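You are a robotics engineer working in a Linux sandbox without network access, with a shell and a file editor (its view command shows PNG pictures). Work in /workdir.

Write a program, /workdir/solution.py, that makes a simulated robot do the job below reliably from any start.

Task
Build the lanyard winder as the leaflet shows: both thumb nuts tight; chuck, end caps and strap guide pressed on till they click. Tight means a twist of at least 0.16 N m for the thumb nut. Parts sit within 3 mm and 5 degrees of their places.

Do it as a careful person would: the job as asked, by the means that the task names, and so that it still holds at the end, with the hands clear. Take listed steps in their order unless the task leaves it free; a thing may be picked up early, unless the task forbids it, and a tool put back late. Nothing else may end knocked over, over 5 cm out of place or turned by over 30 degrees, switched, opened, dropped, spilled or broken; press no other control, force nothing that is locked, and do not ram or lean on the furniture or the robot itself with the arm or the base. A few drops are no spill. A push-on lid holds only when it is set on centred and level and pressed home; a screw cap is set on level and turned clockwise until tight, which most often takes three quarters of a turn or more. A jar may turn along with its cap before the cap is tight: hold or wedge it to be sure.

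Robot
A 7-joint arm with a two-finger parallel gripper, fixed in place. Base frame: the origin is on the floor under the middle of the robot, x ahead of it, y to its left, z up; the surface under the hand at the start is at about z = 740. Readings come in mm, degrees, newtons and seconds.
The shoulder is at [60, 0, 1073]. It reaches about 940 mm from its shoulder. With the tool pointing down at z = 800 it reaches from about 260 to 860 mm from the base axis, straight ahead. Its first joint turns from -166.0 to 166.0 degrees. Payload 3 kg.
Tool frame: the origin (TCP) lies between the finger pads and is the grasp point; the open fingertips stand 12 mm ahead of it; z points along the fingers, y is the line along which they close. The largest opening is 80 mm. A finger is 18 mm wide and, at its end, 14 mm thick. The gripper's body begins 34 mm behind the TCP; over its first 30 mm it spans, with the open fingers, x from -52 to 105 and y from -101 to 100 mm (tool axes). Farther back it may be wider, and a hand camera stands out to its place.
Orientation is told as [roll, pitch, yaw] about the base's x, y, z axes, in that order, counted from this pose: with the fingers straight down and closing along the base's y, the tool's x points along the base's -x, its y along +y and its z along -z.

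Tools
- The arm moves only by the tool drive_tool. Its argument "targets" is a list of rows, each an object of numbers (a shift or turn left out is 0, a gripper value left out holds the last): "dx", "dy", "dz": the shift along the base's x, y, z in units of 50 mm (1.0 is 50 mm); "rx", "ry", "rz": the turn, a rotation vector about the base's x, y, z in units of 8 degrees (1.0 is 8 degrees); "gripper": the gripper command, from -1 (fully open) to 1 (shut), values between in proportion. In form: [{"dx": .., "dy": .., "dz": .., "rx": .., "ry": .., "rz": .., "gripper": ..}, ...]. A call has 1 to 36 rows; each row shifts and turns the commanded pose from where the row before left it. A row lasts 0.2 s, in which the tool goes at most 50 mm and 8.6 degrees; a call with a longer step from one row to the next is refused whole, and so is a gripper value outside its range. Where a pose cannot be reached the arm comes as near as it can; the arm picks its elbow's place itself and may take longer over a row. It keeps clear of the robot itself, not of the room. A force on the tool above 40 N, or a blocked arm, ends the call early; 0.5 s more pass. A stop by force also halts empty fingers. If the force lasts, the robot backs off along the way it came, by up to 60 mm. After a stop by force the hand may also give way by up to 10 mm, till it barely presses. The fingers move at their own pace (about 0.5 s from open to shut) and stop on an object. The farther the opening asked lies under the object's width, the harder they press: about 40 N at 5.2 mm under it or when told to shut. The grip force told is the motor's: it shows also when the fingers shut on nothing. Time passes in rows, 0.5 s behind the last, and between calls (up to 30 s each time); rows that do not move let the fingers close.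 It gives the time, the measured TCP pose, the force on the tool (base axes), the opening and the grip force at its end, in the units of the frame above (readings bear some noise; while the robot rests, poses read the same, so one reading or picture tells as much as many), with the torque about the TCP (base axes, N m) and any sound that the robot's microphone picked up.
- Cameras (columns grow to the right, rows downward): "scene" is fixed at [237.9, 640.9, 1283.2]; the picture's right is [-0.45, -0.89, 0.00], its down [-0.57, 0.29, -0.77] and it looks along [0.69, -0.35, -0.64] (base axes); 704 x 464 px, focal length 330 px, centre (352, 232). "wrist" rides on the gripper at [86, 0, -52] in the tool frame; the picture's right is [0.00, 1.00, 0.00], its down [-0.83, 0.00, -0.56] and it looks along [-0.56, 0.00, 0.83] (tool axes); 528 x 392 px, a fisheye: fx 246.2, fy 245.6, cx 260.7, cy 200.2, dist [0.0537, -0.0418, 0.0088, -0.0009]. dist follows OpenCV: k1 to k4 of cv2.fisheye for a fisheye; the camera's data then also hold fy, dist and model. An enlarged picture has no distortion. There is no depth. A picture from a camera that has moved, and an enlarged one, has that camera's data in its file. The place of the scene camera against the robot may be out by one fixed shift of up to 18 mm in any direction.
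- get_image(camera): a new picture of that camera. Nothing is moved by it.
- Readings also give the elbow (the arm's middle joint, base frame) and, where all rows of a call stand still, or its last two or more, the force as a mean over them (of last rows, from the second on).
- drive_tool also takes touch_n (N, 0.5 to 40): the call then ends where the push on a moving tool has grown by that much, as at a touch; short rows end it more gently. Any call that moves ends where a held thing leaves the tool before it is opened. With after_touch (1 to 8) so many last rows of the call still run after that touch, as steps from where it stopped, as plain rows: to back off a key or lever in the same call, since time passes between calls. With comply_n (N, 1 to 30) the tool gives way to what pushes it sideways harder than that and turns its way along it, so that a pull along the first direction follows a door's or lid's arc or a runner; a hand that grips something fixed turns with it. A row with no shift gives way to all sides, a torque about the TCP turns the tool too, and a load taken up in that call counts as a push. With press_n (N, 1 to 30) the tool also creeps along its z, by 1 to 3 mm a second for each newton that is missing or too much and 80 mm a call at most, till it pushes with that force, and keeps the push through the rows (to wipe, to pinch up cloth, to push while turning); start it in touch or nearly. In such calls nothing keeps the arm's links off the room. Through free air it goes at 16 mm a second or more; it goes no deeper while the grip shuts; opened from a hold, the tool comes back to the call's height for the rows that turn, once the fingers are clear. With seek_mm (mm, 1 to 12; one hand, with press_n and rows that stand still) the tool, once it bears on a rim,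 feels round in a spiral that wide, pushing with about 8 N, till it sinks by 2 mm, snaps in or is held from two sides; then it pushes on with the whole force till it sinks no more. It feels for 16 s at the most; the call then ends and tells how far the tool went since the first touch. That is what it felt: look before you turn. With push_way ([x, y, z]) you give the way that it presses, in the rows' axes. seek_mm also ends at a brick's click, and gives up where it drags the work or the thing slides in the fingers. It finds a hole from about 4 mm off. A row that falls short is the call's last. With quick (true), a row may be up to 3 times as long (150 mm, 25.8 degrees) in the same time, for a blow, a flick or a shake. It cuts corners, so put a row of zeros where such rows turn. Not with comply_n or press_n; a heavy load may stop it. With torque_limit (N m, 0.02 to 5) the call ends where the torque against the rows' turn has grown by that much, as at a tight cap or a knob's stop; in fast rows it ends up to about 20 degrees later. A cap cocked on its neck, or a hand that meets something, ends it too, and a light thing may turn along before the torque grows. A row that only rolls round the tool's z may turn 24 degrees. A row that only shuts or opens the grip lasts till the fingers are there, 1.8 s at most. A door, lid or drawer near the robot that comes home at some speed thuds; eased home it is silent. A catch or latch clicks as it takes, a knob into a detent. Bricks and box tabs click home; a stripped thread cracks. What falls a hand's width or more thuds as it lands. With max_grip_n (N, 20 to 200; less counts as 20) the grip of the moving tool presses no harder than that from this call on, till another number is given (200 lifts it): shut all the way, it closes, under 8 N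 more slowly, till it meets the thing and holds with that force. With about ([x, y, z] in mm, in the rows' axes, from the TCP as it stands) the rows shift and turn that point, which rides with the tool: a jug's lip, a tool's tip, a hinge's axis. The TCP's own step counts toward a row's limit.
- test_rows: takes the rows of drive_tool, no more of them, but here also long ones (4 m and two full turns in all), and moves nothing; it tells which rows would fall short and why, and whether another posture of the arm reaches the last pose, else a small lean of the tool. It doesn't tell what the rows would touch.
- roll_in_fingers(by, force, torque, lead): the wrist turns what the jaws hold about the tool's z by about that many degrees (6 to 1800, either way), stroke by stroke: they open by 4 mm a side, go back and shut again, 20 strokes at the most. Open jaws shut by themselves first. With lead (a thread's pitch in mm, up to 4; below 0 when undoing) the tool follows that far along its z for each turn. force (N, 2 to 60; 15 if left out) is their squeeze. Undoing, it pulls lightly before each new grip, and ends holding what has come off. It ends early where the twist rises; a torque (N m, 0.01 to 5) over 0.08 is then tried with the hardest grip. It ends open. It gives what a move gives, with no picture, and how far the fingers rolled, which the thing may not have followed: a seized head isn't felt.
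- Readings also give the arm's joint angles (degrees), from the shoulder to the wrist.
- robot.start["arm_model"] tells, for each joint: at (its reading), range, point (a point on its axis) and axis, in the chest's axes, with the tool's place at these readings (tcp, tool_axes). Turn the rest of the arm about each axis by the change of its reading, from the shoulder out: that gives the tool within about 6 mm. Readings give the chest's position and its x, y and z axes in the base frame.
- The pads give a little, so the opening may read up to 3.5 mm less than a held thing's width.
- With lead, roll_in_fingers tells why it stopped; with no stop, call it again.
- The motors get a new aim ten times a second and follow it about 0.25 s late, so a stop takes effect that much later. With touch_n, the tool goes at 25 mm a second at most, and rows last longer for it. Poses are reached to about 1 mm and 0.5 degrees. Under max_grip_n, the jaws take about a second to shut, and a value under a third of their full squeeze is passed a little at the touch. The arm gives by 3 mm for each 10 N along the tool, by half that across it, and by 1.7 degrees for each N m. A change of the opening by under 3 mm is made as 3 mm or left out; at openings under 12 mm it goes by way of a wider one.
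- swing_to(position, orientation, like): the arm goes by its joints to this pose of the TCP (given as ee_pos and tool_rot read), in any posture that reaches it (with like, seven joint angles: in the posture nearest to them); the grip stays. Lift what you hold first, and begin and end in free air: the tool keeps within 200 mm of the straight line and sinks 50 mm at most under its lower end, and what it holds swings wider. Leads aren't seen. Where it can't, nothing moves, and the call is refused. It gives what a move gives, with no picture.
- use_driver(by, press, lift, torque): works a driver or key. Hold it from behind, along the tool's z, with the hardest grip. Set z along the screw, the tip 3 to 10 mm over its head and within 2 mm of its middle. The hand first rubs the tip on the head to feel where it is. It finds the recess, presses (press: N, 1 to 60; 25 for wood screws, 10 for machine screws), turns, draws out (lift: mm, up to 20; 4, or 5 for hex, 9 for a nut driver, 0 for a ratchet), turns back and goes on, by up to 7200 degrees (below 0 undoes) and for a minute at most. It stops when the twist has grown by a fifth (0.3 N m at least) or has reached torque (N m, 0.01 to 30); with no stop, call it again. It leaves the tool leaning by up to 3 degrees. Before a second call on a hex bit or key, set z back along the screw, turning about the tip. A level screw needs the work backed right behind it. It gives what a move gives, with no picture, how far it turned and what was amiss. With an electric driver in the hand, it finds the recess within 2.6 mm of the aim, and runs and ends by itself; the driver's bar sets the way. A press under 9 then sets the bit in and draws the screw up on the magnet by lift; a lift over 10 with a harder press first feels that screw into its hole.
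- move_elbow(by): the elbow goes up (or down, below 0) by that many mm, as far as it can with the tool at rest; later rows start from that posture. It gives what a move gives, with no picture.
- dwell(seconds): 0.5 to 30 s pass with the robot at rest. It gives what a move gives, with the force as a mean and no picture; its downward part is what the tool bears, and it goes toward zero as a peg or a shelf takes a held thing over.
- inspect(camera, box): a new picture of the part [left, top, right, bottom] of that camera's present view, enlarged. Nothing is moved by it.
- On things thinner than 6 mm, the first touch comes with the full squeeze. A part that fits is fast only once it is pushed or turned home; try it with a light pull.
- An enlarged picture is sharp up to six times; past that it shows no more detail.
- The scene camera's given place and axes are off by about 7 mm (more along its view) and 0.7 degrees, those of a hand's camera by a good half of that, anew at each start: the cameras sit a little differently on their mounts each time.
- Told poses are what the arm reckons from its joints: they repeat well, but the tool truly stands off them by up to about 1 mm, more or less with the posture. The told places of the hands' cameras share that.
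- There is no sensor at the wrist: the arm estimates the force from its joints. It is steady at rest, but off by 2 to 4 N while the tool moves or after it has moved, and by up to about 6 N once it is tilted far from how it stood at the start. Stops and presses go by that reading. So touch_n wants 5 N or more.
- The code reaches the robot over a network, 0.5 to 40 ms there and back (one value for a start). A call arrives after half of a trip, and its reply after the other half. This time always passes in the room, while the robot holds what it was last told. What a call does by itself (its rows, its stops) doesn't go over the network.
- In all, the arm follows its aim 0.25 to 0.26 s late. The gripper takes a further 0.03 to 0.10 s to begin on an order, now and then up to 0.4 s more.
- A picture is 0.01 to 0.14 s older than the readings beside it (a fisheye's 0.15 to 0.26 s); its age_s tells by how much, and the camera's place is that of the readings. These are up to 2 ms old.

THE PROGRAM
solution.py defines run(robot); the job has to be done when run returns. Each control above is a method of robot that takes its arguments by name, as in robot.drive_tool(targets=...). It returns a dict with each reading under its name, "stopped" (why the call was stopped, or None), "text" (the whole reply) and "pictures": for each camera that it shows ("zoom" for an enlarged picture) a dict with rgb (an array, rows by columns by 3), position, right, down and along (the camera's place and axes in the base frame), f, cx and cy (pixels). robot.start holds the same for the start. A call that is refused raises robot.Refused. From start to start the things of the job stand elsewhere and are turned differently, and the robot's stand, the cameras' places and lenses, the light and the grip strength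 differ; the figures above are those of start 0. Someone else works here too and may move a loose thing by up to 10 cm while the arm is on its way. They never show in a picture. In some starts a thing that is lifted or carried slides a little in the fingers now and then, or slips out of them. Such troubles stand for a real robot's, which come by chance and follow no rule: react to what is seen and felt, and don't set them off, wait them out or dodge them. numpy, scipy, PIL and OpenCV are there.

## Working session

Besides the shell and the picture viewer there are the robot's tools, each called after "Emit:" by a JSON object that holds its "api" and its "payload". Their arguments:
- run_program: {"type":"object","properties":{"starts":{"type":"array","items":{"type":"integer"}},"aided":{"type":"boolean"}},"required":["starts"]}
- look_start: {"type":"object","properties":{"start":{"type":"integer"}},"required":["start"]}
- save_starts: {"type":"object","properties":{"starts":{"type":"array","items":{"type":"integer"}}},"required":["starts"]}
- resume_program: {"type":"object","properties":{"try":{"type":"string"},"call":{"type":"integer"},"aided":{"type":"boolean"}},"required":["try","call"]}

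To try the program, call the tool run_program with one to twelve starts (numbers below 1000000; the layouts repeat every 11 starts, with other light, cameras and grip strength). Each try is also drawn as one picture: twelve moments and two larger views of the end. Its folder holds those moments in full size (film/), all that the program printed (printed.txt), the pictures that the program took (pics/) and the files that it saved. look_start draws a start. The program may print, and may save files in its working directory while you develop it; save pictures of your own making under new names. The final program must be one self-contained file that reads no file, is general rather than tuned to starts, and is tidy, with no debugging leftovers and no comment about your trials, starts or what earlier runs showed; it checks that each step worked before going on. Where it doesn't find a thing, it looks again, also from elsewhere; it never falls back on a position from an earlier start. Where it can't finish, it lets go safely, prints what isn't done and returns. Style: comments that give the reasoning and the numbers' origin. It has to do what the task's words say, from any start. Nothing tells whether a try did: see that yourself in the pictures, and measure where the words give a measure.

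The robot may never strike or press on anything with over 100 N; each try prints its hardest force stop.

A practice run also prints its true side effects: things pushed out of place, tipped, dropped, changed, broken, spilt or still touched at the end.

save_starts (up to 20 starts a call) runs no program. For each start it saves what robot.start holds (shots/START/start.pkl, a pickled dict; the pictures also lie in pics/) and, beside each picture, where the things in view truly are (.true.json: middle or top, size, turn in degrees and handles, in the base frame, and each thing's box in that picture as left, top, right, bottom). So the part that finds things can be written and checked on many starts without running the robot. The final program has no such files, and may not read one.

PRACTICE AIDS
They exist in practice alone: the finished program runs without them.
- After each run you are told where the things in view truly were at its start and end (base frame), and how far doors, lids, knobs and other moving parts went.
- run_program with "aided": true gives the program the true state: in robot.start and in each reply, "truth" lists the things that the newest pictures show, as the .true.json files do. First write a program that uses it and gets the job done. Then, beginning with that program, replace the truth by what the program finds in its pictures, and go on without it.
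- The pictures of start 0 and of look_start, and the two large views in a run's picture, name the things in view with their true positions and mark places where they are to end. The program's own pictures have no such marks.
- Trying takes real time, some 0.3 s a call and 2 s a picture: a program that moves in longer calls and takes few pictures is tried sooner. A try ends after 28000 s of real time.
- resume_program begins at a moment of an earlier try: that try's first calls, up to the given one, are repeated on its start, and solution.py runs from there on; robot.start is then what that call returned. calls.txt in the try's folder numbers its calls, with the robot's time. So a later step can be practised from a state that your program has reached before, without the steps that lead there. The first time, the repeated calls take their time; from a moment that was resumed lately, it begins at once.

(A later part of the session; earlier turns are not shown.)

View /workdir/v/m.png

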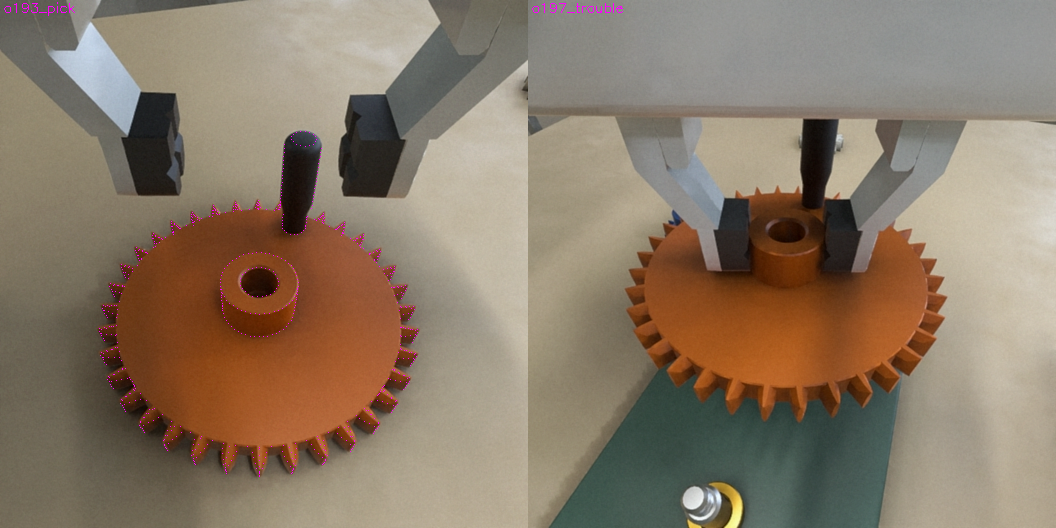

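```bash
cd /workdir && wc -l src/*.py dev/h.py && cat src/10_head.py src/20_shapes.py
```

```text
    82 src/10_head.py
   201 src/20_shapes.py
   176 src/30_vision.py
   153 src/40_scene.py
   233 src/50_finding.py
   133 src/60_arm.py
   320 src/70_plans.py
   504 src/80_job.py
   163 dev/h.py
  1965 total
"""Builds the lanyard winder as its leaflet shows."""
import copy
import itertools
import math

import cv2
import numpy as np
from scipy.ndimage import map_coordinates
from scipy.spatial.distance import cdist
from scipy.spatial.transform import Rotation

TABLE = 740.0

# ---------------------------------------------------------------- poses
# A pose is a 4 x 4 matrix, in mm. Angles are in degrees throughout.


def shift(x=0.0, y=0.0, z=0.0):
    pose = np.eye(4)
    pose[:3, 3] = x, y, z
    return pose


def turn(x=0.0, y=0.0, z=0.0):
    """The pose that turns by this rotation vector."""
    pose = np.eye(4)
    pose[:3, :3] = cv2.Rodrigues(np.radians([x, y, z]).astype(float))[0]
    return pose


def inverse(pose):
    out = np.eye(4)
    out[:3, :3] = pose[:3, :3].T
    out[:3, 3] = -pose[:3, :3].T @ pose[:3, 3]
    return out


def apply(pose, points):
    return np.asarray(points, float) @ pose[:3, :3].T + pose[:3, 3]


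def rotation_vector(pose):
    return Rotation.from_matrix(pose[:3, :3]).as_rotvec(degrees=True)


def difference(start, goal):
    """The shift and the rotation vector, in base axes, that lead from one pose to another."""
    return goal[:3, 3] - start[:3, 3], rotation_vector(goal @ inverse(start))


def between(start, goal, share):
    step, spin = difference(start, goal)
    pose = turn(*spin * share) @ start
    pose[:3, 3] = start[:3, 3] + step * share
    return pose


def moved_to(pose, point):
    out = pose.copy()
    out[:3, 3] = point
    return out


def heading(vector):
    return math.degrees(math.atan2(vector[1], vector[0]))


def wrap(angle, period=360.0):
    return (angle + period / 2) % period - period / 2


def tilt_of(pose):
    return math.degrees(math.acos(np.clip(pose[2, 2], -1, 1)))


DOWN = np.diag([-1.0, 1.0, -1.0, 1.0])


def tool_pose(point, yaw, lean=0.0):
    """Fingers down at yaw, then leant about their closing line; a lean above 0 lifts the camera."""
    return shift(*point) @ turn(z=yaw) @ turn(y=lean) @ DOWN


# ---------------------------------------------------------------- shapes
# All sizes were measured on enlarged pictures of the kit, from several sides.


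def line(a, b, spacing):
    """Points along a straight edge and its direction at each."""
    length = np.linalg.norm(b - a)
    count = int(np.clip(length / spacing, 2, 40))
    return a + np.outer((np.arange(count) + 0.5) / count, b - a), np.tile((b - a) / length, (count, 1))


class Solid:
    """A turned body, or with `longer` a block, given by (height, radius or half width) pairs.

    `longer` is how much more a block's half length along y is than its half width. `mouth` is the
    radius of a hole in the top face and `socket` that of one in the bottom face. The rims at the
    `soft` entries are too rounded or hidden to be looked for.
    """

    def __init__(self, profile, at=(0, 0), longer=None, mouth=0.0, socket=0.0, soft=()):
        self.z, self.r = np.array(profile, float).T
        self.at = np.array([at[0], at[1], 0.0])
        self.longer, self.mouth, self.socket, self.soft = longer, mouth, socket, soft

    def placed(self, x, y, z):
        solid = copy.copy(self)
        solid.at, solid.z = self.at + (x, y, 0), self.z + z
        return solid

    def across(self, points):
        x, y = points[..., 0] - self.at[0], points[..., 1] - self.at[1]
        if self.longer is None:
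            return np.hypot(x, y)
        return np.maximum(abs(x), abs(y) - self.longer)

    def contains(self, points, skin=0.15):
        z = points[..., 2]
        radius = np.interp(z, self.z + np.arange(len(self.z)) * 1e-6, self.r)
        return (z > self.z[0] + skin) & (z < self.z[-1] - skin) & (self.across(points) < radius - skin)

    def rim(self, z, r, count):
        if self.longer is None:
            a = np.arange(count) * 2 * np.pi / count
            return np.c_[r * np.cos(a), r * np.sin(a), np.full(count, z)] + self.at
        return np.array([[i * r, j * (r + self.longer), z] for i, j in ((1, 1), (-1, 1), (-1, -1), (1, -1))]) + self.at

    def hull(self):
        return np.vstack([self.rim(z, r, 24) for z, r in zip(self.z, self.r)])

    def cloud(self):
        """Points on its surface, at most 10 mm apart, to keep the hand away from."""
        levels = [(z, r) for z, r in zip(self.z, self.r)]
        levels += [(z, np.interp(z, self.z, self.r)) for z in np.arange(self.z[0] + 10, self.z[-1] - 4, 10)]
        rims = [self.rim(z, r, int(8 + r)) for z, r in levels]
        if self.longer is not None:
            rims += [line(rim[j - 1], rim[j], 8)[0] for rim in rims for j in range(4)]
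        return np.vstack(rims)

    def edges(self, eye, spacing):
        """Points and directions along the rims and, as seen from `eye`, the flanks."""
        pieces = [(np.zeros((0, 3)), np.zeros((0, 3)))]

        def circle(z, r):
            ring = self.rim(z, r, int(np.clip(6.3 * r / spacing, 12, 90)))
            return ring, np.cross([0, 0, 1 / r], ring - self.at)

        for i, (z, r) in enumerate(zip(self.z, self.r)):
            flank = i > 0 and z - self.z[i - 1] > 1.9 and r == self.r[i - 1]
            if self.longer is None:
                if i not in self.soft:
                    pieces.append(circle(z, r))
                sight = eye - self.at
                if flank and np.hypot(*sight[:2]) > r:
                    spread = math.acos(r / np.hypot(*sight[:2]))
                    for a in math.atan2(sight[1], sight[0]) + np.array([-spread, spread]):
                        foot = self.at + [r * math.cos(a), r * math.sin(a), self.z[i - 1]]
                        pieces.append(line(foot, foot + [0, 0, z - self.z[i - 1]], spacing))
            else:
                corners = self.rim(z, r, 4)
                for j in range(4):
                    if i not in self.soft:
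                        pieces.append(line(corners[j], corners[j - 1], spacing))
                    if flank:
                        pieces.append(line(corners[j], corners[j] - [0, 0, z - self.z[i - 1]], spacing))
        pieces += [circle(z, r) for z, r in ((self.z[-1], self.mouth), (self.z[0], self.socket)) if r]
        return np.vstack([p[0] for p in pieces]), np.vstack([p[1] for p in pieces])


class Lines:
    """Straight edges, given by their ends, that hide nothing."""

    def __init__(self, ends):
        self.ends = np.array(ends, float)
        self.at = self.ends.mean((0, 1))

    def contains(self, points):
        return np.zeros(points.shape[:-1], bool)

    def edges(self, eye, spacing):
        pieces = [line(a, b, spacing) for a, b in self.ends]
        return np.vstack([p[0] for p in pieces]), np.vstack([p[1] for p in pieces])


class Teeth(Lines):
    """A gear's teeth, 10 mm high, the first along x. Each has a ridge, eaves 3 mm lower and a narrow tip."""

    def __init__(self, count, root, tip):
        tooth = np.array([[(root, 0, 10), (tip, 0, 10)], [(tip, 0, 1), (tip, 0, 9)],
                          [(root, 2.3, 7), (tip, 0.6, 8)], [(root, -2.3, 7), (tip, -0.6, 8)]])
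        super().__init__(np.vstack([apply(turn(z=360 * k / count), tooth) for k in range(count)]))
        self.count = count

    def hull(self):
        return self.ends[1::4].reshape(-1, 3)

    def cloud(self):
        return self.ends[:, 1]


# The base plate's frame: x along it from the crank's end, y toward the leaflet, z up from the table.
PLATE_HALF = (174.5, 64.5)
PLATE_TOP = 14.0
GEAR_POSTS = [(-110.4, 0.0), (-31.8, 0.0), (13.9, 0.0)]
ROLLER_POSTS = [(77.0, -30.0), (101.0, 28.0), (125.0, -30.0)]
GUIDE_POST = (152.9, 28.0)
PLATE = (
    [Solid([(0, PLATE_HALF[0]), (PLATE_TOP, PLATE_HALF[0])], longer=PLATE_HALF[1] - PLATE_HALF[0], soft=(0,))]
    + [Solid([(14, 6), (48.3, 6), (49.5, 4), (60.8, 4), (61.8, 3)], at, soft=(0, 2, 3)) for at in GEAR_POSTS[:2]]
    + [Solid([(14, 6), (47, 6), (49, 4)], GEAR_POSTS[2], soft=(0,))]
    + [Solid([(14, 7), (71.5, 7), (72, 4), (108.8, 4), (110, 2.85)], at, soft=(0, 2)) for at in ROLLER_POSTS]
    + [Solid([(14, 7.8), (60, 7.8), (60, 5), (67.8, 5), (70, 3.6)], GUIDE_POST, longer=0, soft=(0,))])

PLATE_CLOUD = np.vstack([solid.cloud() for solid in PLATE[1:]] + [
    [(x, y, PLATE_TOP) for x in np.linspace(-175, 175, 36) for y in np.linspace(-65, 65, 14)]])

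# The leaflet's frame: x along its lower edge from the middle, y toward its back. It is 420 x 300 mm,
# leans back by 28.6 degrees on a foot as deep as it leans, and is ruled into 4 x 3 fields.
LEAFLET_FACE = shift(z=2) @ turn(x=-28.6)
LEAFLET_RULES = Lines(apply(
    LEAFLET_FACE, [[(x, 0, 6), (x, 0, 270)] for x in (-210, -202, -101, 0, 101, 202, 210)]
    + [[(-202, 0, z), (202, 0, z)] for z in (-1, 7, 95, 183, 271)]))
LEAFLET_CLOUD = np.vstack([
    apply(LEAFLET_FACE, [(x, 3, z) for x in np.linspace(-208, 208, 43) for z in np.linspace(0, 300, 31)]),
    [(x, y, -1) for x in (-208, 208) for y in np.linspace(5, 165, 17)]])
TABLE_END = Lines([[(0, -280, 0), (0, 0, 0)], [(0, 0, 0), (0, 280, 0)]])


class Kind:
    """A kind of part. Its frame has z up along its axis from its foot, as it sits on the winder.

    `tint` is its colour against the table's (see `Sighting`) as (palest, deepest, tolerance), and `light`
    the range of its top's lightness. `period` is the turn about z after which it looks the same (0 if round), `lying` the
    tilt at which it rests on its side; `either_way` tells that it has no top and bottom.
    """

    def __init__(self, name, solids, tint, light=(-9, 9), teeth=None, period=0.0, lying=90.0, either_way=False):
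        self.name, self.solids, self.teeth, self.tint, self.light = name, solids, teeth, tint, light
        self.period, self.lying, self.either_way = period, lying, either_way
        self.tilts = (0, lying, 180)[:3 - either_way] if lying else (0,)
        self.shapes = solids + [teeth] * bool(teeth)
        self.hulls = [shape.hull() for shape in self.shapes]
        self.cloud = np.vstack([shape.cloud() for shape in self.shapes])
        self.hull = np.vstack(self.hulls)
        self.height = self.hull[:, 2].max()
        self.radius = np.hypot(*self.hull[:, :2].T).max()
        self.middle = np.array([0, 0, self.height / 2])

    def resting(self, place, yaw, tilt=0.0):
        """Its pose with its middle straight over `place`, a point of the surface that bears it."""
        pose = turn(z=yaw) @ turn(y=tilt) @ shift(*-self.middle)
        return shift(*place) @ shift(z=-apply(pose, self.hull)[:, 2].min()) @ pose


def wheel(root, *spigot):
    return Solid([(0, root), (10, root), (10, 12.9), (24, 12.9), *spigot], mouth=6.3, socket=6.3, soft=(0,))


GREY = ((-0.06, 0.125), (-0.14, 0.28), 0.055)
HANDLE = Solid([(10, 4.8), (17, 4.8), (20, 6.2), (48, 6.2), (50, 4.2)], (-43, 0), soft=(1, 2, 3))
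BUSH = Kind('brass bush', [Solid([(0, 10.85), (11, 10.85)], mouth=7.0, socket=7.0)],
            ((0.03, -0.26), (0.27, -1.2), 0.14), either_way=True)
CRANK = Kind('crank wheel', [wheel(50.2), HANDLE], ((0.28, -0.02), (0.72, -1.0), 0.12),
             teeth=Teeth(36, 50.2, 56.5), period=360, lying=None)
WHITE = Kind('white gear', [wheel(20.3)], ((-0.05, 0.095), (-0.11, 0.2), 0.045), (0.0, 9),
             teeth=Teeth(16, 20.3, 26.5), period=360 / 16, lying=134)
BLUE = Kind('blue gear', [wheel(17.4, (24, 8.8), (32, 8.8))], ((-0.19, 0.41), (-0.75, 0.82), 0.12),
            teeth=Teeth(14, 17.4, 23.5), period=360 / 14, lying=124)
NUT = Kind('thumb nut', [Solid([(0, 11), (3, 11), (3, 14.6), (14.6, 14.6), (15, 14.2)], mouth=5.1, socket=5.1,
                               soft=(1, 4))], GREY, (-9, -0.35))
CHUCK = Kind('chuck', [Solid([(0, 13), (21, 13)], socket=9.5), Solid([(21, 6.1), (42, 6.1)], longer=28.7)],
             ((0.04, -0.5), (0.17, -1.7), 0.11), period=180, lying=108)
ROLLER = Kind('roller', [Solid([(0, 13.5), (2.5, 13.5), (2.5, 11), (25.5, 11), (25.5, 13.5), (28, 13.5)],
                               mouth=5.2, socket=5.2)], GREY, (-0.4, 0.2), either_way=True)
CAP = Kind('end cap', [Solid([(0, 8), (12, 8), (14, 6)], socket=4.8)], ((0.46, -0.01), (0.95, 0.02), 0.17))
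GUIDE = Kind('strap guide', [Solid([(0, 10), (15, 10)], longer=0)] + [
    Solid([(15, 3.4), (42, 3.4)], (6.2 * i, 6.2 * j), longer=0, soft=(0,)) for i in (-1, 1) for j in (-1, 1)],
    ((-0.42, 0.11), (-1.3, 0.21), 0.11), period=90)
KINDS = [CRANK, CHUCK, WHITE, BLUE, GUIDE, ROLLER, NUT, BUSH, CAP]
```

```bash
cd /workdir && cat src/30_vision.py src/40_scene.py
```

```text
# ---------------------------------------------------------------- fitting shapes to pictures

# Where the readings put the hand's camera in the tool frame (columns: right, down, along).
TOLD_MOUNT = np.array([[0, -0.8271, -0.5621, 86.7], [1, 0, 0, 0], [0, -0.5621, 0.8271, -53.0], [0, 0, 0, 1]])


class View:
    """One picture of the hand's camera, with the tool's pose at that moment."""

    def __init__(self, picture, mount, opening):
        axes = np.array([picture['right'], picture['down'], picture['along']], float).T
        told = shift(*picture['position'])
        told[:3, :3] = Rotation.from_matrix(axes).as_matrix()
        self.tool = told @ inverse(TOLD_MOUNT)
        self.camera = self.tool @ mount
        self.opening = opening
        self.rgb = picture['rgb']
        self.focal = np.array([picture['f'], picture.get('fy', picture['f'])])
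        self.centre = np.array([picture['cx'], picture['cy']])
        self.fisheye = picture.get('dist') if picture.get('model') == 'fisheye' else None
        # The square root evens out the grain between light and dark areas.
        self.tone = cv2.GaussianBlur(np.sqrt(self.rgb.astype(np.float32) + 8) * 16, (0, 0), 0.8)
        self.fields = {}

    def pixels(self, local):
        """Where points given in the camera's frame appear."""
        if self.fisheye is None:
            return local[..., :2] / np.maximum(local[..., 2:], 1e-6) * self.focal + self.centre
        off = np.maximum(np.linalg.norm(local[..., :2], axis=-1, keepdims=True), 1e-9)
        angle = np.arctan2(off, local[..., 2:])
        bent = angle * (1 + sum(k * angle ** (2 * i + 2) for i, k in enumerate(self.fisheye)))
        return local[..., :2] / off * bent * self.focal + self.centre

    def project(self, points):
        return self.pixels(apply(inverse(self.camera), points))

    def inside(self, pixels, border=4):
        return np.all((pixels > border) & (pixels < np.array(self.rgb.shape[1::-1]) - border), axis=-1)

    def edge_field(self, blur):
        """Each pixel's edge direction as a doubled angle; its length nears 1 on any clear edge."""
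        if blur not in self.fields:
            gx, gy = (cv2.Sobel(self.tone, cv2.CV_32F, *d, scale=0.125) for d in ((1, 0), (0, 1)))
            xx, yy, xy = (gx * gx).sum(2), (gy * gy).sum(2), (gx * gy).sum(2)
            field = np.dstack([xx - yy, 2 * xy]) / (xx + yy + 6.0)[..., None]
            self.fields[blur] = cv2.GaussianBlur(field, (0, 0), blur) if blur else field
        return self.fields[blur]

    def find_edges(self, pixels, normals, reach):
        """For each pixel the nearest clear edge along its normal, and how far to trust it."""
        steps = np.arange(-reach - 1, reach + 1.01, 0.5)
        track = pixels[:, None] + normals[:, None] * steps[None, :, None] - 0.5
        tones = np.stack([map_coordinates(self.tone[..., c], [track[..., 1], track[..., 0]], order=1, mode='nearest')
                          for c in range(3)], -1)
        slope = np.linalg.norm(tones[:, 2:] - tones[:, :-2], axis=2)
        mid, steps = slope[:, 1:-1], steps[2:-2]
        merit = np.minimum(mid, 12) * (mid >= slope[:, 2:]) * (mid >= slope[:, :-2]) * np.exp(-(steps / reach) ** 2)
        best, row = merit.argmax(1), np.arange(len(pixels))
        before, peak, after = (slope[row, best + k] for k in range(3))
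        offset = steps[best] + np.clip(0.25 * (before - after) / np.minimum(before - 2 * peak + after, -1e-6), -1, 1)
        return pixels + normals * offset[:, None], np.minimum(peak / 8, 1) * (peak > 2.5) * (merit[row, best] > 0)


def finger_solids(opening):
    """The two fingers in the tool frame: pad and tip, then the part that widens toward the body."""
    return [Solid([(low, 9.5), (high, 9.5)], (0, side * (opening / 2 + inner + thick / 2)), longer=thick / 2 - 9.5)
            for side in (-1, 1) for low, high, inner, thick in ((-7, 12.2, 0, 15), (-20, -7, 8, 16), (-40, -20, 10, 18))]


class Outline:
    """The edges of a shape that a view shows, given the shape's pose and what may hide it."""

    def __init__(self, view, solids, pose, others=(), spacing=5.0):
        self.view = view
        eye = apply(inverse(pose), view.camera[:3, 3])
        millimetres = np.linalg.norm(eye - solids[0].at) / view.focal[0]
        parts = [solid.edges(eye, spacing * millimetres) for solid in solids]
        points, ways = (np.vstack([part[k] for part in parts]) for k in (0, 1))
        keep = view.inside(view.project(apply(pose, points)))
        points, ways = points[keep], ways[keep]
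        sight = eye - points
        length = np.linalg.norm(sight, axis=1, keepdims=True)
        reach = np.minimum(np.r_[np.geomspace(0.3, 12, 16), np.arange(15, 330, 4)], length)
        rays = points[:, None] + (sight / length)[:, None] * reach[..., None]
        seen = np.ones(len(points), bool)
        for group, place in [(solids, pose), (finger_solids(view.opening), view.tool), *others]:
            local = apply(inverse(place) @ pose, rays)
            for solid in group:
                seen[seen] = ~solid.contains(local[seen]).any(1)
        self.points, self.ways = points[seen], ways[seen]

    def trace(self, to_camera):
        """Pixels and normals of the edges under one pose in the camera's frame, or under many."""
        spin, place = np.swapaxes(to_camera[..., :3, :3], -1, -2), to_camera[..., None, :3, 3]
        pixels = self.view.pixels(self.points @ spin + place)
        along = self.view.pixels((self.points + 0.1 * self.ways) @ spin + place) - pixels
        along /= np.linalg.norm(along, axis=-1, keepdims=True) + 1e-12
        return pixels, np.stack([-along[..., 1], along[..., 0]], -1)

    def agreement(self, poses, blur=0.0):
        """How well the picture's edges run along the shape's: about 0 by chance, 1 at best."""
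        field, scores = self.view.edge_field(blur), []
        if not len(self.points):
            return np.zeros(len(poses))
        for first in range(0, len(poses), 500):
            pixels, normals = self.trace(inverse(self.view.camera) @ np.array(poses[first:first + 500]))
            u = np.clip(pixels[..., 0].astype(int), 0, field.shape[1] - 1)
            v = np.clip(pixels[..., 1].astype(int), 0, field.shape[0] - 1)
            nx, ny, found = normals[..., 0], normals[..., 1], field[v, u]
            scores.append(((found[..., 0] * (nx * nx - ny * ny) + found[..., 1] * 2 * nx * ny)
                           * self.view.inside(pixels, 1)).mean(1))
        return np.concatenate(scores)


def fit_edges(outlines_at, to_camera, spread, reaches):
    """Robust least squares of edge distances over some unknowns that start at 0.

    `outlines_at(x)` gives the outlines and `to_camera(x)` their poses in their cameras' frames;
    `spread` is how far each unknown is expected to be from 0, `reaches` the search widths in pixels.
    """
    spread = np.array(spread, float)
    x = np.zeros(len(spread))
    for round_, reach in enumerate(reaches):
        if round_ % 3 == 0:
            outlines = outlines_at(x)
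        found = []
        for outline, pose in zip(outlines, to_camera(x)):
            pixels, normals = outline.trace(pose)
            found.append((normals, *outline.view.find_edges(pixels, normals, reach)))

        def misses(values):
            return np.concatenate([((o.trace(pose)[0] - edge) * normals).sum(1)
                                   for o, pose, (normals, edge, _) in zip(outlines, to_camera(values), found)])

        miss, trust = misses(x), np.concatenate([f[2] for f in found])
        slopes = np.array([(misses(x + 0.01 * unit) - miss) / 0.01 for unit in np.eye(len(x))]).T
        step = np.zeros(len(x))
        for _ in range(6):
            # Neighbouring edge points err together, so each counts as 2 pixels uncertain.
            weight = trust / 4 / (1 + ((miss + slopes @ step) / (reach / 4)) ** 2)
            step = -np.linalg.solve(slopes.T @ (slopes * weight[:, None]) + np.diag(spread ** -2),
                                    slopes.T @ (weight * miss) + x / spread ** 2)
        x = x + step
    return x


def nudged(pose, x, pivot=(0, 0, 0), axes=np.eye(4)):
    """A pose shifted by x[:3] and turned by x[3:] about its point `pivot`, both along `axes`."""
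    frame = moved_to(axes, apply(pose, pivot))
    return frame @ shift(*x[:3]) @ turn(*x[3:]) @ inverse(frame) @ pose


def fit_pose(views, solids, pose, spread, others=(), pivot=(0, 0, 0), axes=np.eye(4), reaches=(8, 6, 4, 3, 2.5)):
    """The pose near `pose` at which the shape's edges lie on the pictures', and their agreement."""
    def at(x):
        return nudged(pose, x, pivot, axes)

    def outlines_at(x):
        return [Outline(view, solids, at(x), others) for view in views]

    best = fit_edges(outlines_at, lambda x: [inverse(view.camera) @ at(x) for view in views],
                     np.maximum(spread, 1e-4), reaches)
    return at(best), float(np.mean([o.agreement([at(best)])[0] for o in outlines_at(best)]))


def search_pose(view, solids, pose, ranges, others=(), pivot=(0, 0, 0), axes=np.eye(4), blur=2.0):
    """The best pose on a grid, and its score; `ranges` gives (half width, step) for each unknown to search."""
    grids = [np.arange(-round(r[0] / r[1]), round(r[0] / r[1]) + 1) * r[1] if r else [0.0] for r in ranges]
    turned = np.array([nudged(pose, (0, 0, 0, *spin), pivot, axes) for spin in itertools.product(*grids[3:])])
    steps = np.array(list(itertools.product(*grids[:3]))) @ axes[:3, :3].T
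    poses = np.repeat(turned, len(steps), 0)
    poses[:, :3, 3] += np.tile(steps, (len(turned), 1))
    scores = Outline(view, solids, pose, others, spacing=9.0).agreement(poses, blur)
    return poses[scores.argmax()], scores.max()

# ---------------------------------------------------------------- the arm's body

# Link lengths read off robot.start['arm_model']: shoulder to elbow, elbow to wrist, the wrist's offset
# from the tool's axis and that point's height over the TCP. The forearm's axis passes 12.1 degrees
# outside the elbow.
UPPER_ARM, FOREARM, WRIST_OFFSET, TOOL_LENGTH, FOREARM_SKEW = 326.6, 392.8, 88.0, 207.0, math.radians(12.1)

# The hand as boxes (x, y and z ranges in the tool frame), from the sizes given and from pictures of it: its
# body in three steps, the flange and the plug beside it, the block on its back, the camera and its bracket.
HAND = np.array([[(-21, 21), (-101, 101), (-60, -34)], [(-27, 27), (-103, 103), (-80, -60)],
                 [(-33, 33), (-104, 104), (-104, -80)], [(-46, 46), (-46, 46), (-160, -98)],
                 [(-24, 24), (40, 116), (-140, -70)], [(-52, -20), (-19, 19), (-78, -44)],
                 [(72, 110), (-18, 18), (-88, -48)], [(30, 92), (-8, 8), (-118, -70)]], float)


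def unit(vectors):
    return vectors / np.maximum(np.linalg.norm(vectors, axis=-1, keepdims=True), 1e-9)


def dot(a, b):
    return (a * b).sum(-1)


class Posture:
    """How the arm stands, with its elbow up, for each of some tool poses."""

    def __init__(self, poses, shoulder):
        across, closing, way, tcp = (poses[:, :3, k] for k in range(4))
        up = np.array([0, 0, 1.0])
        knuckle = tcp - TOOL_LENGTH * way
        offset = unit(knuckle - shoulder - way * dot(knuckle - shoulder, way)[:, None])
        # The wrist's offset lies in one plane with the forearm, which in turn depends on the wrist.
        for _ in range(14):
            wrist = knuckle - WRIST_OFFSET * offset
            span = np.linalg.norm(wrist - shoulder, axis=1)
            out = unit((wrist - shoulder) * [1, 1, 0])
            cosine = (FOREARM ** 2 + span ** 2 - UPPER_ARM ** 2) / (2 * FOREARM * span)
            slope = np.arcsin((shoulder[2] - wrist[:, 2]) / span) + np.arccos(np.clip(cosine, -1, 1))
            forearm = out * np.cos(slope + FOREARM_SKEW)[:, None] - up * np.sin(slope + FOREARM_SKEW)[:, None]
            offset = unit(offset + 0.7 * (forearm - way * dot(forearm, way)[:, None]))
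        self.elbow = wrist - FOREARM * (out * np.cos(slope)[:, None] - up * np.sin(slope)[:, None])
        left, hinge = np.cross(up, out), np.cross(way, offset)
        self.last_joint = wrap(np.degrees(np.arctan2(dot(offset, closing), -dot(offset, across))) + 45) - 45
        bend = np.degrees(np.arctan2(dot(forearm, offset), dot(forearm, way)))
        roll = np.degrees(np.arccos(np.clip(dot(-hinge, left), -1, 1)))
        # With the wrist nearly straight, or rolled past its side, the arm's control flips the forearm over.
        self.easy = ((span < UPPER_ARM + FOREARM - 4) & (span > 260) & (bend > 14) & (bend < 160)
                     & (roll < 95) & (abs(self.last_joint + 45) < 154))
        self.strain = (abs(self.last_joint + 20) / 40 + roll / 30 + np.maximum(45 - bend, 0) / 5
                       + np.maximum(span - 680, 0) / 7)
        # Balls round the wrist, the forearm (which bulges to the left) and the elbow.
        balls = [(knuckle + 35 * way, 56), (knuckle - 35 * way, 58), (wrist, 66), (wrist - 70 * hinge, 66),
                 (self.elbow + 60 * left, 85), (self.elbow - 60 * left, 85)]
        balls += [(wrist - 60 * hinge - 90 * forearm, 62), (wrist - 40 * hinge - 180 * forearm, 70),
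                  (wrist - 270 * forearm, 75)]
        self.centres = np.stack([ball[0] for ball in balls], 1)
        self.radii = np.array([ball[1] for ball in balls], float)


def box_corners(boxes):
    return np.array([list(itertools.product(*box)) for box in boxes])


HAND_CORNERS = box_corners(HAND)


def hand_boxes(opening, narrowest=None):
    """The two pads, the rest of the fingers and the hand, for all openings from `narrowest` on."""
    inner, outer = (opening if narrowest is None else narrowest) / 2, opening / 2
    fingers = [[(-9, 9), sorted((side * (inner + back), side * (outer + thick))), heights]
               for heights, back, thick in (((-7, 12.2), 0, 14.5), ((-16, -7), 6, 21), ((-34, -16), 10, 28))
               for side in (-1, 1)]
    return np.concatenate([fingers, HAND])


# ---------------------------------------------------------------- what stands where


class Part:
    def __init__(self, kind, pose, score=0.0):
        self.kind, self.score = kind, score
        self.put(pose)

    def put(self, pose):
        self.pose, self.middle, self.upright = pose, apply(pose, self.kind.middle), tilt_of(pose) < 20
        heights = apply(pose, self.kind.hull)[:, 2]
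        self.bottom, self.top = heights.min(), heights.max()


class Scene:
    """What has been seen so far: the plate, the leaflet, the table's two ends and the parts."""

    def __init__(self, shoulder):
        self.shoulder = shoulder
        self.plate = self.leaflet = self.tint = None
        self.ends, self.mounted, self.loose = [], [], []
        self.winder = list(PLATE)  # The plate and the parts on it, as one shape.

    @property
    def table(self):
        return self.plate[2, 3]

    def within_ends(self, points):
        """How far points are from the nearer end of the table."""
        return np.min([(end[:3, 3] - points) @ end[:3, 0] for end in self.ends], 0)

    def off_plate(self, points):
        return (abs(apply(inverse(self.plate), points)[..., :2]) - PLATE_HALF).max(-1)

    def surface_under(self, point):
        return np.array([point[0], point[1], self.table + PLATE_TOP * (self.off_plate(point) < 0)])

    def obstacles(self, without=None):
        """Points to keep clear of, and their thickness, leaving out the part or post that is aimed at."""
        clouds = [apply(self.plate, PLATE_CLOUD)]
        clouds += [apply(part.pose, part.kind.cloud) for part in self.mounted + self.loose if part is not without]
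        points = np.vstack(clouds)
        if isinstance(without, tuple):
            points = points[np.linalg.norm(apply(inverse(self.plate), points)[:, :2] - without, axis=1) > 16]
        elif without is not None and without.kind is CRANK:
            points = np.vstack([points, apply(without.pose, HANDLE.cloud())])
        # The leaflet's points are 10 mm apart and 3 mm behind its face, and count as 5.5 mm thick.
        return (np.vstack([points, apply(self.leaflet, LEAFLET_CLOUD)]),
                np.r_[np.zeros(len(points)), np.full(len(LEAFLET_CLOUD), 5.5)])

    def clearance(self, poses, boxes, without=None, enough=25.0):
        """For each tool pose the least gap that hand and arm leave, up to `enough`; -99 if it is awkward."""
        poses = np.asarray(poses)
        posture = Posture(poses, self.shoulder)
        points, thickness = self.obstacles(without)
        middles, halves = boxes.mean(2), np.ptp(boxes, axis=2) / 2
        corners = box_corners(boxes)
        low, high = boxes[..., 0].min(0) - enough - 10, boxes[..., 1].max(0) + enough + 10
        gaps = np.full(len(poses), -99.0)
        for i in np.flatnonzero(posture.easy):
            hand, balls = apply(poses[i], corners), posture.centres[i]
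            # A wall may stand at either end of the table, and its foot is found to about 10 mm.
            # The pads' height over the table is set with each grasp, so they are left out here.
            gap = min(enough, hand[2:, :, 2].min() - self.table, self.within_ends(hand).min() - 10,
                      (np.minimum(balls[:, 2] - self.table, self.within_ends(balls) - 10) - posture.radii).min())
            if gap > 0:
                local = apply(inverse(poses[i]), points)
                near = np.all((local > low) & (local < high), 1)
                if near.any():
                    beyond = np.maximum(abs(local[near, None] - middles) - halves, 0)
                    gap = min(gap, (np.sqrt(dot(beyond, beyond).min(1)) - thickness[near]).min())
                high_up = points[:, 2] > (balls[:, 2] - posture.radii).min() - enough
                if high_up.any():
                    gap = min(gap, (cdist(points[high_up], balls) - posture.radii - thickness[high_up, None]).min())
            gaps[i] = gap
        return gaps
```

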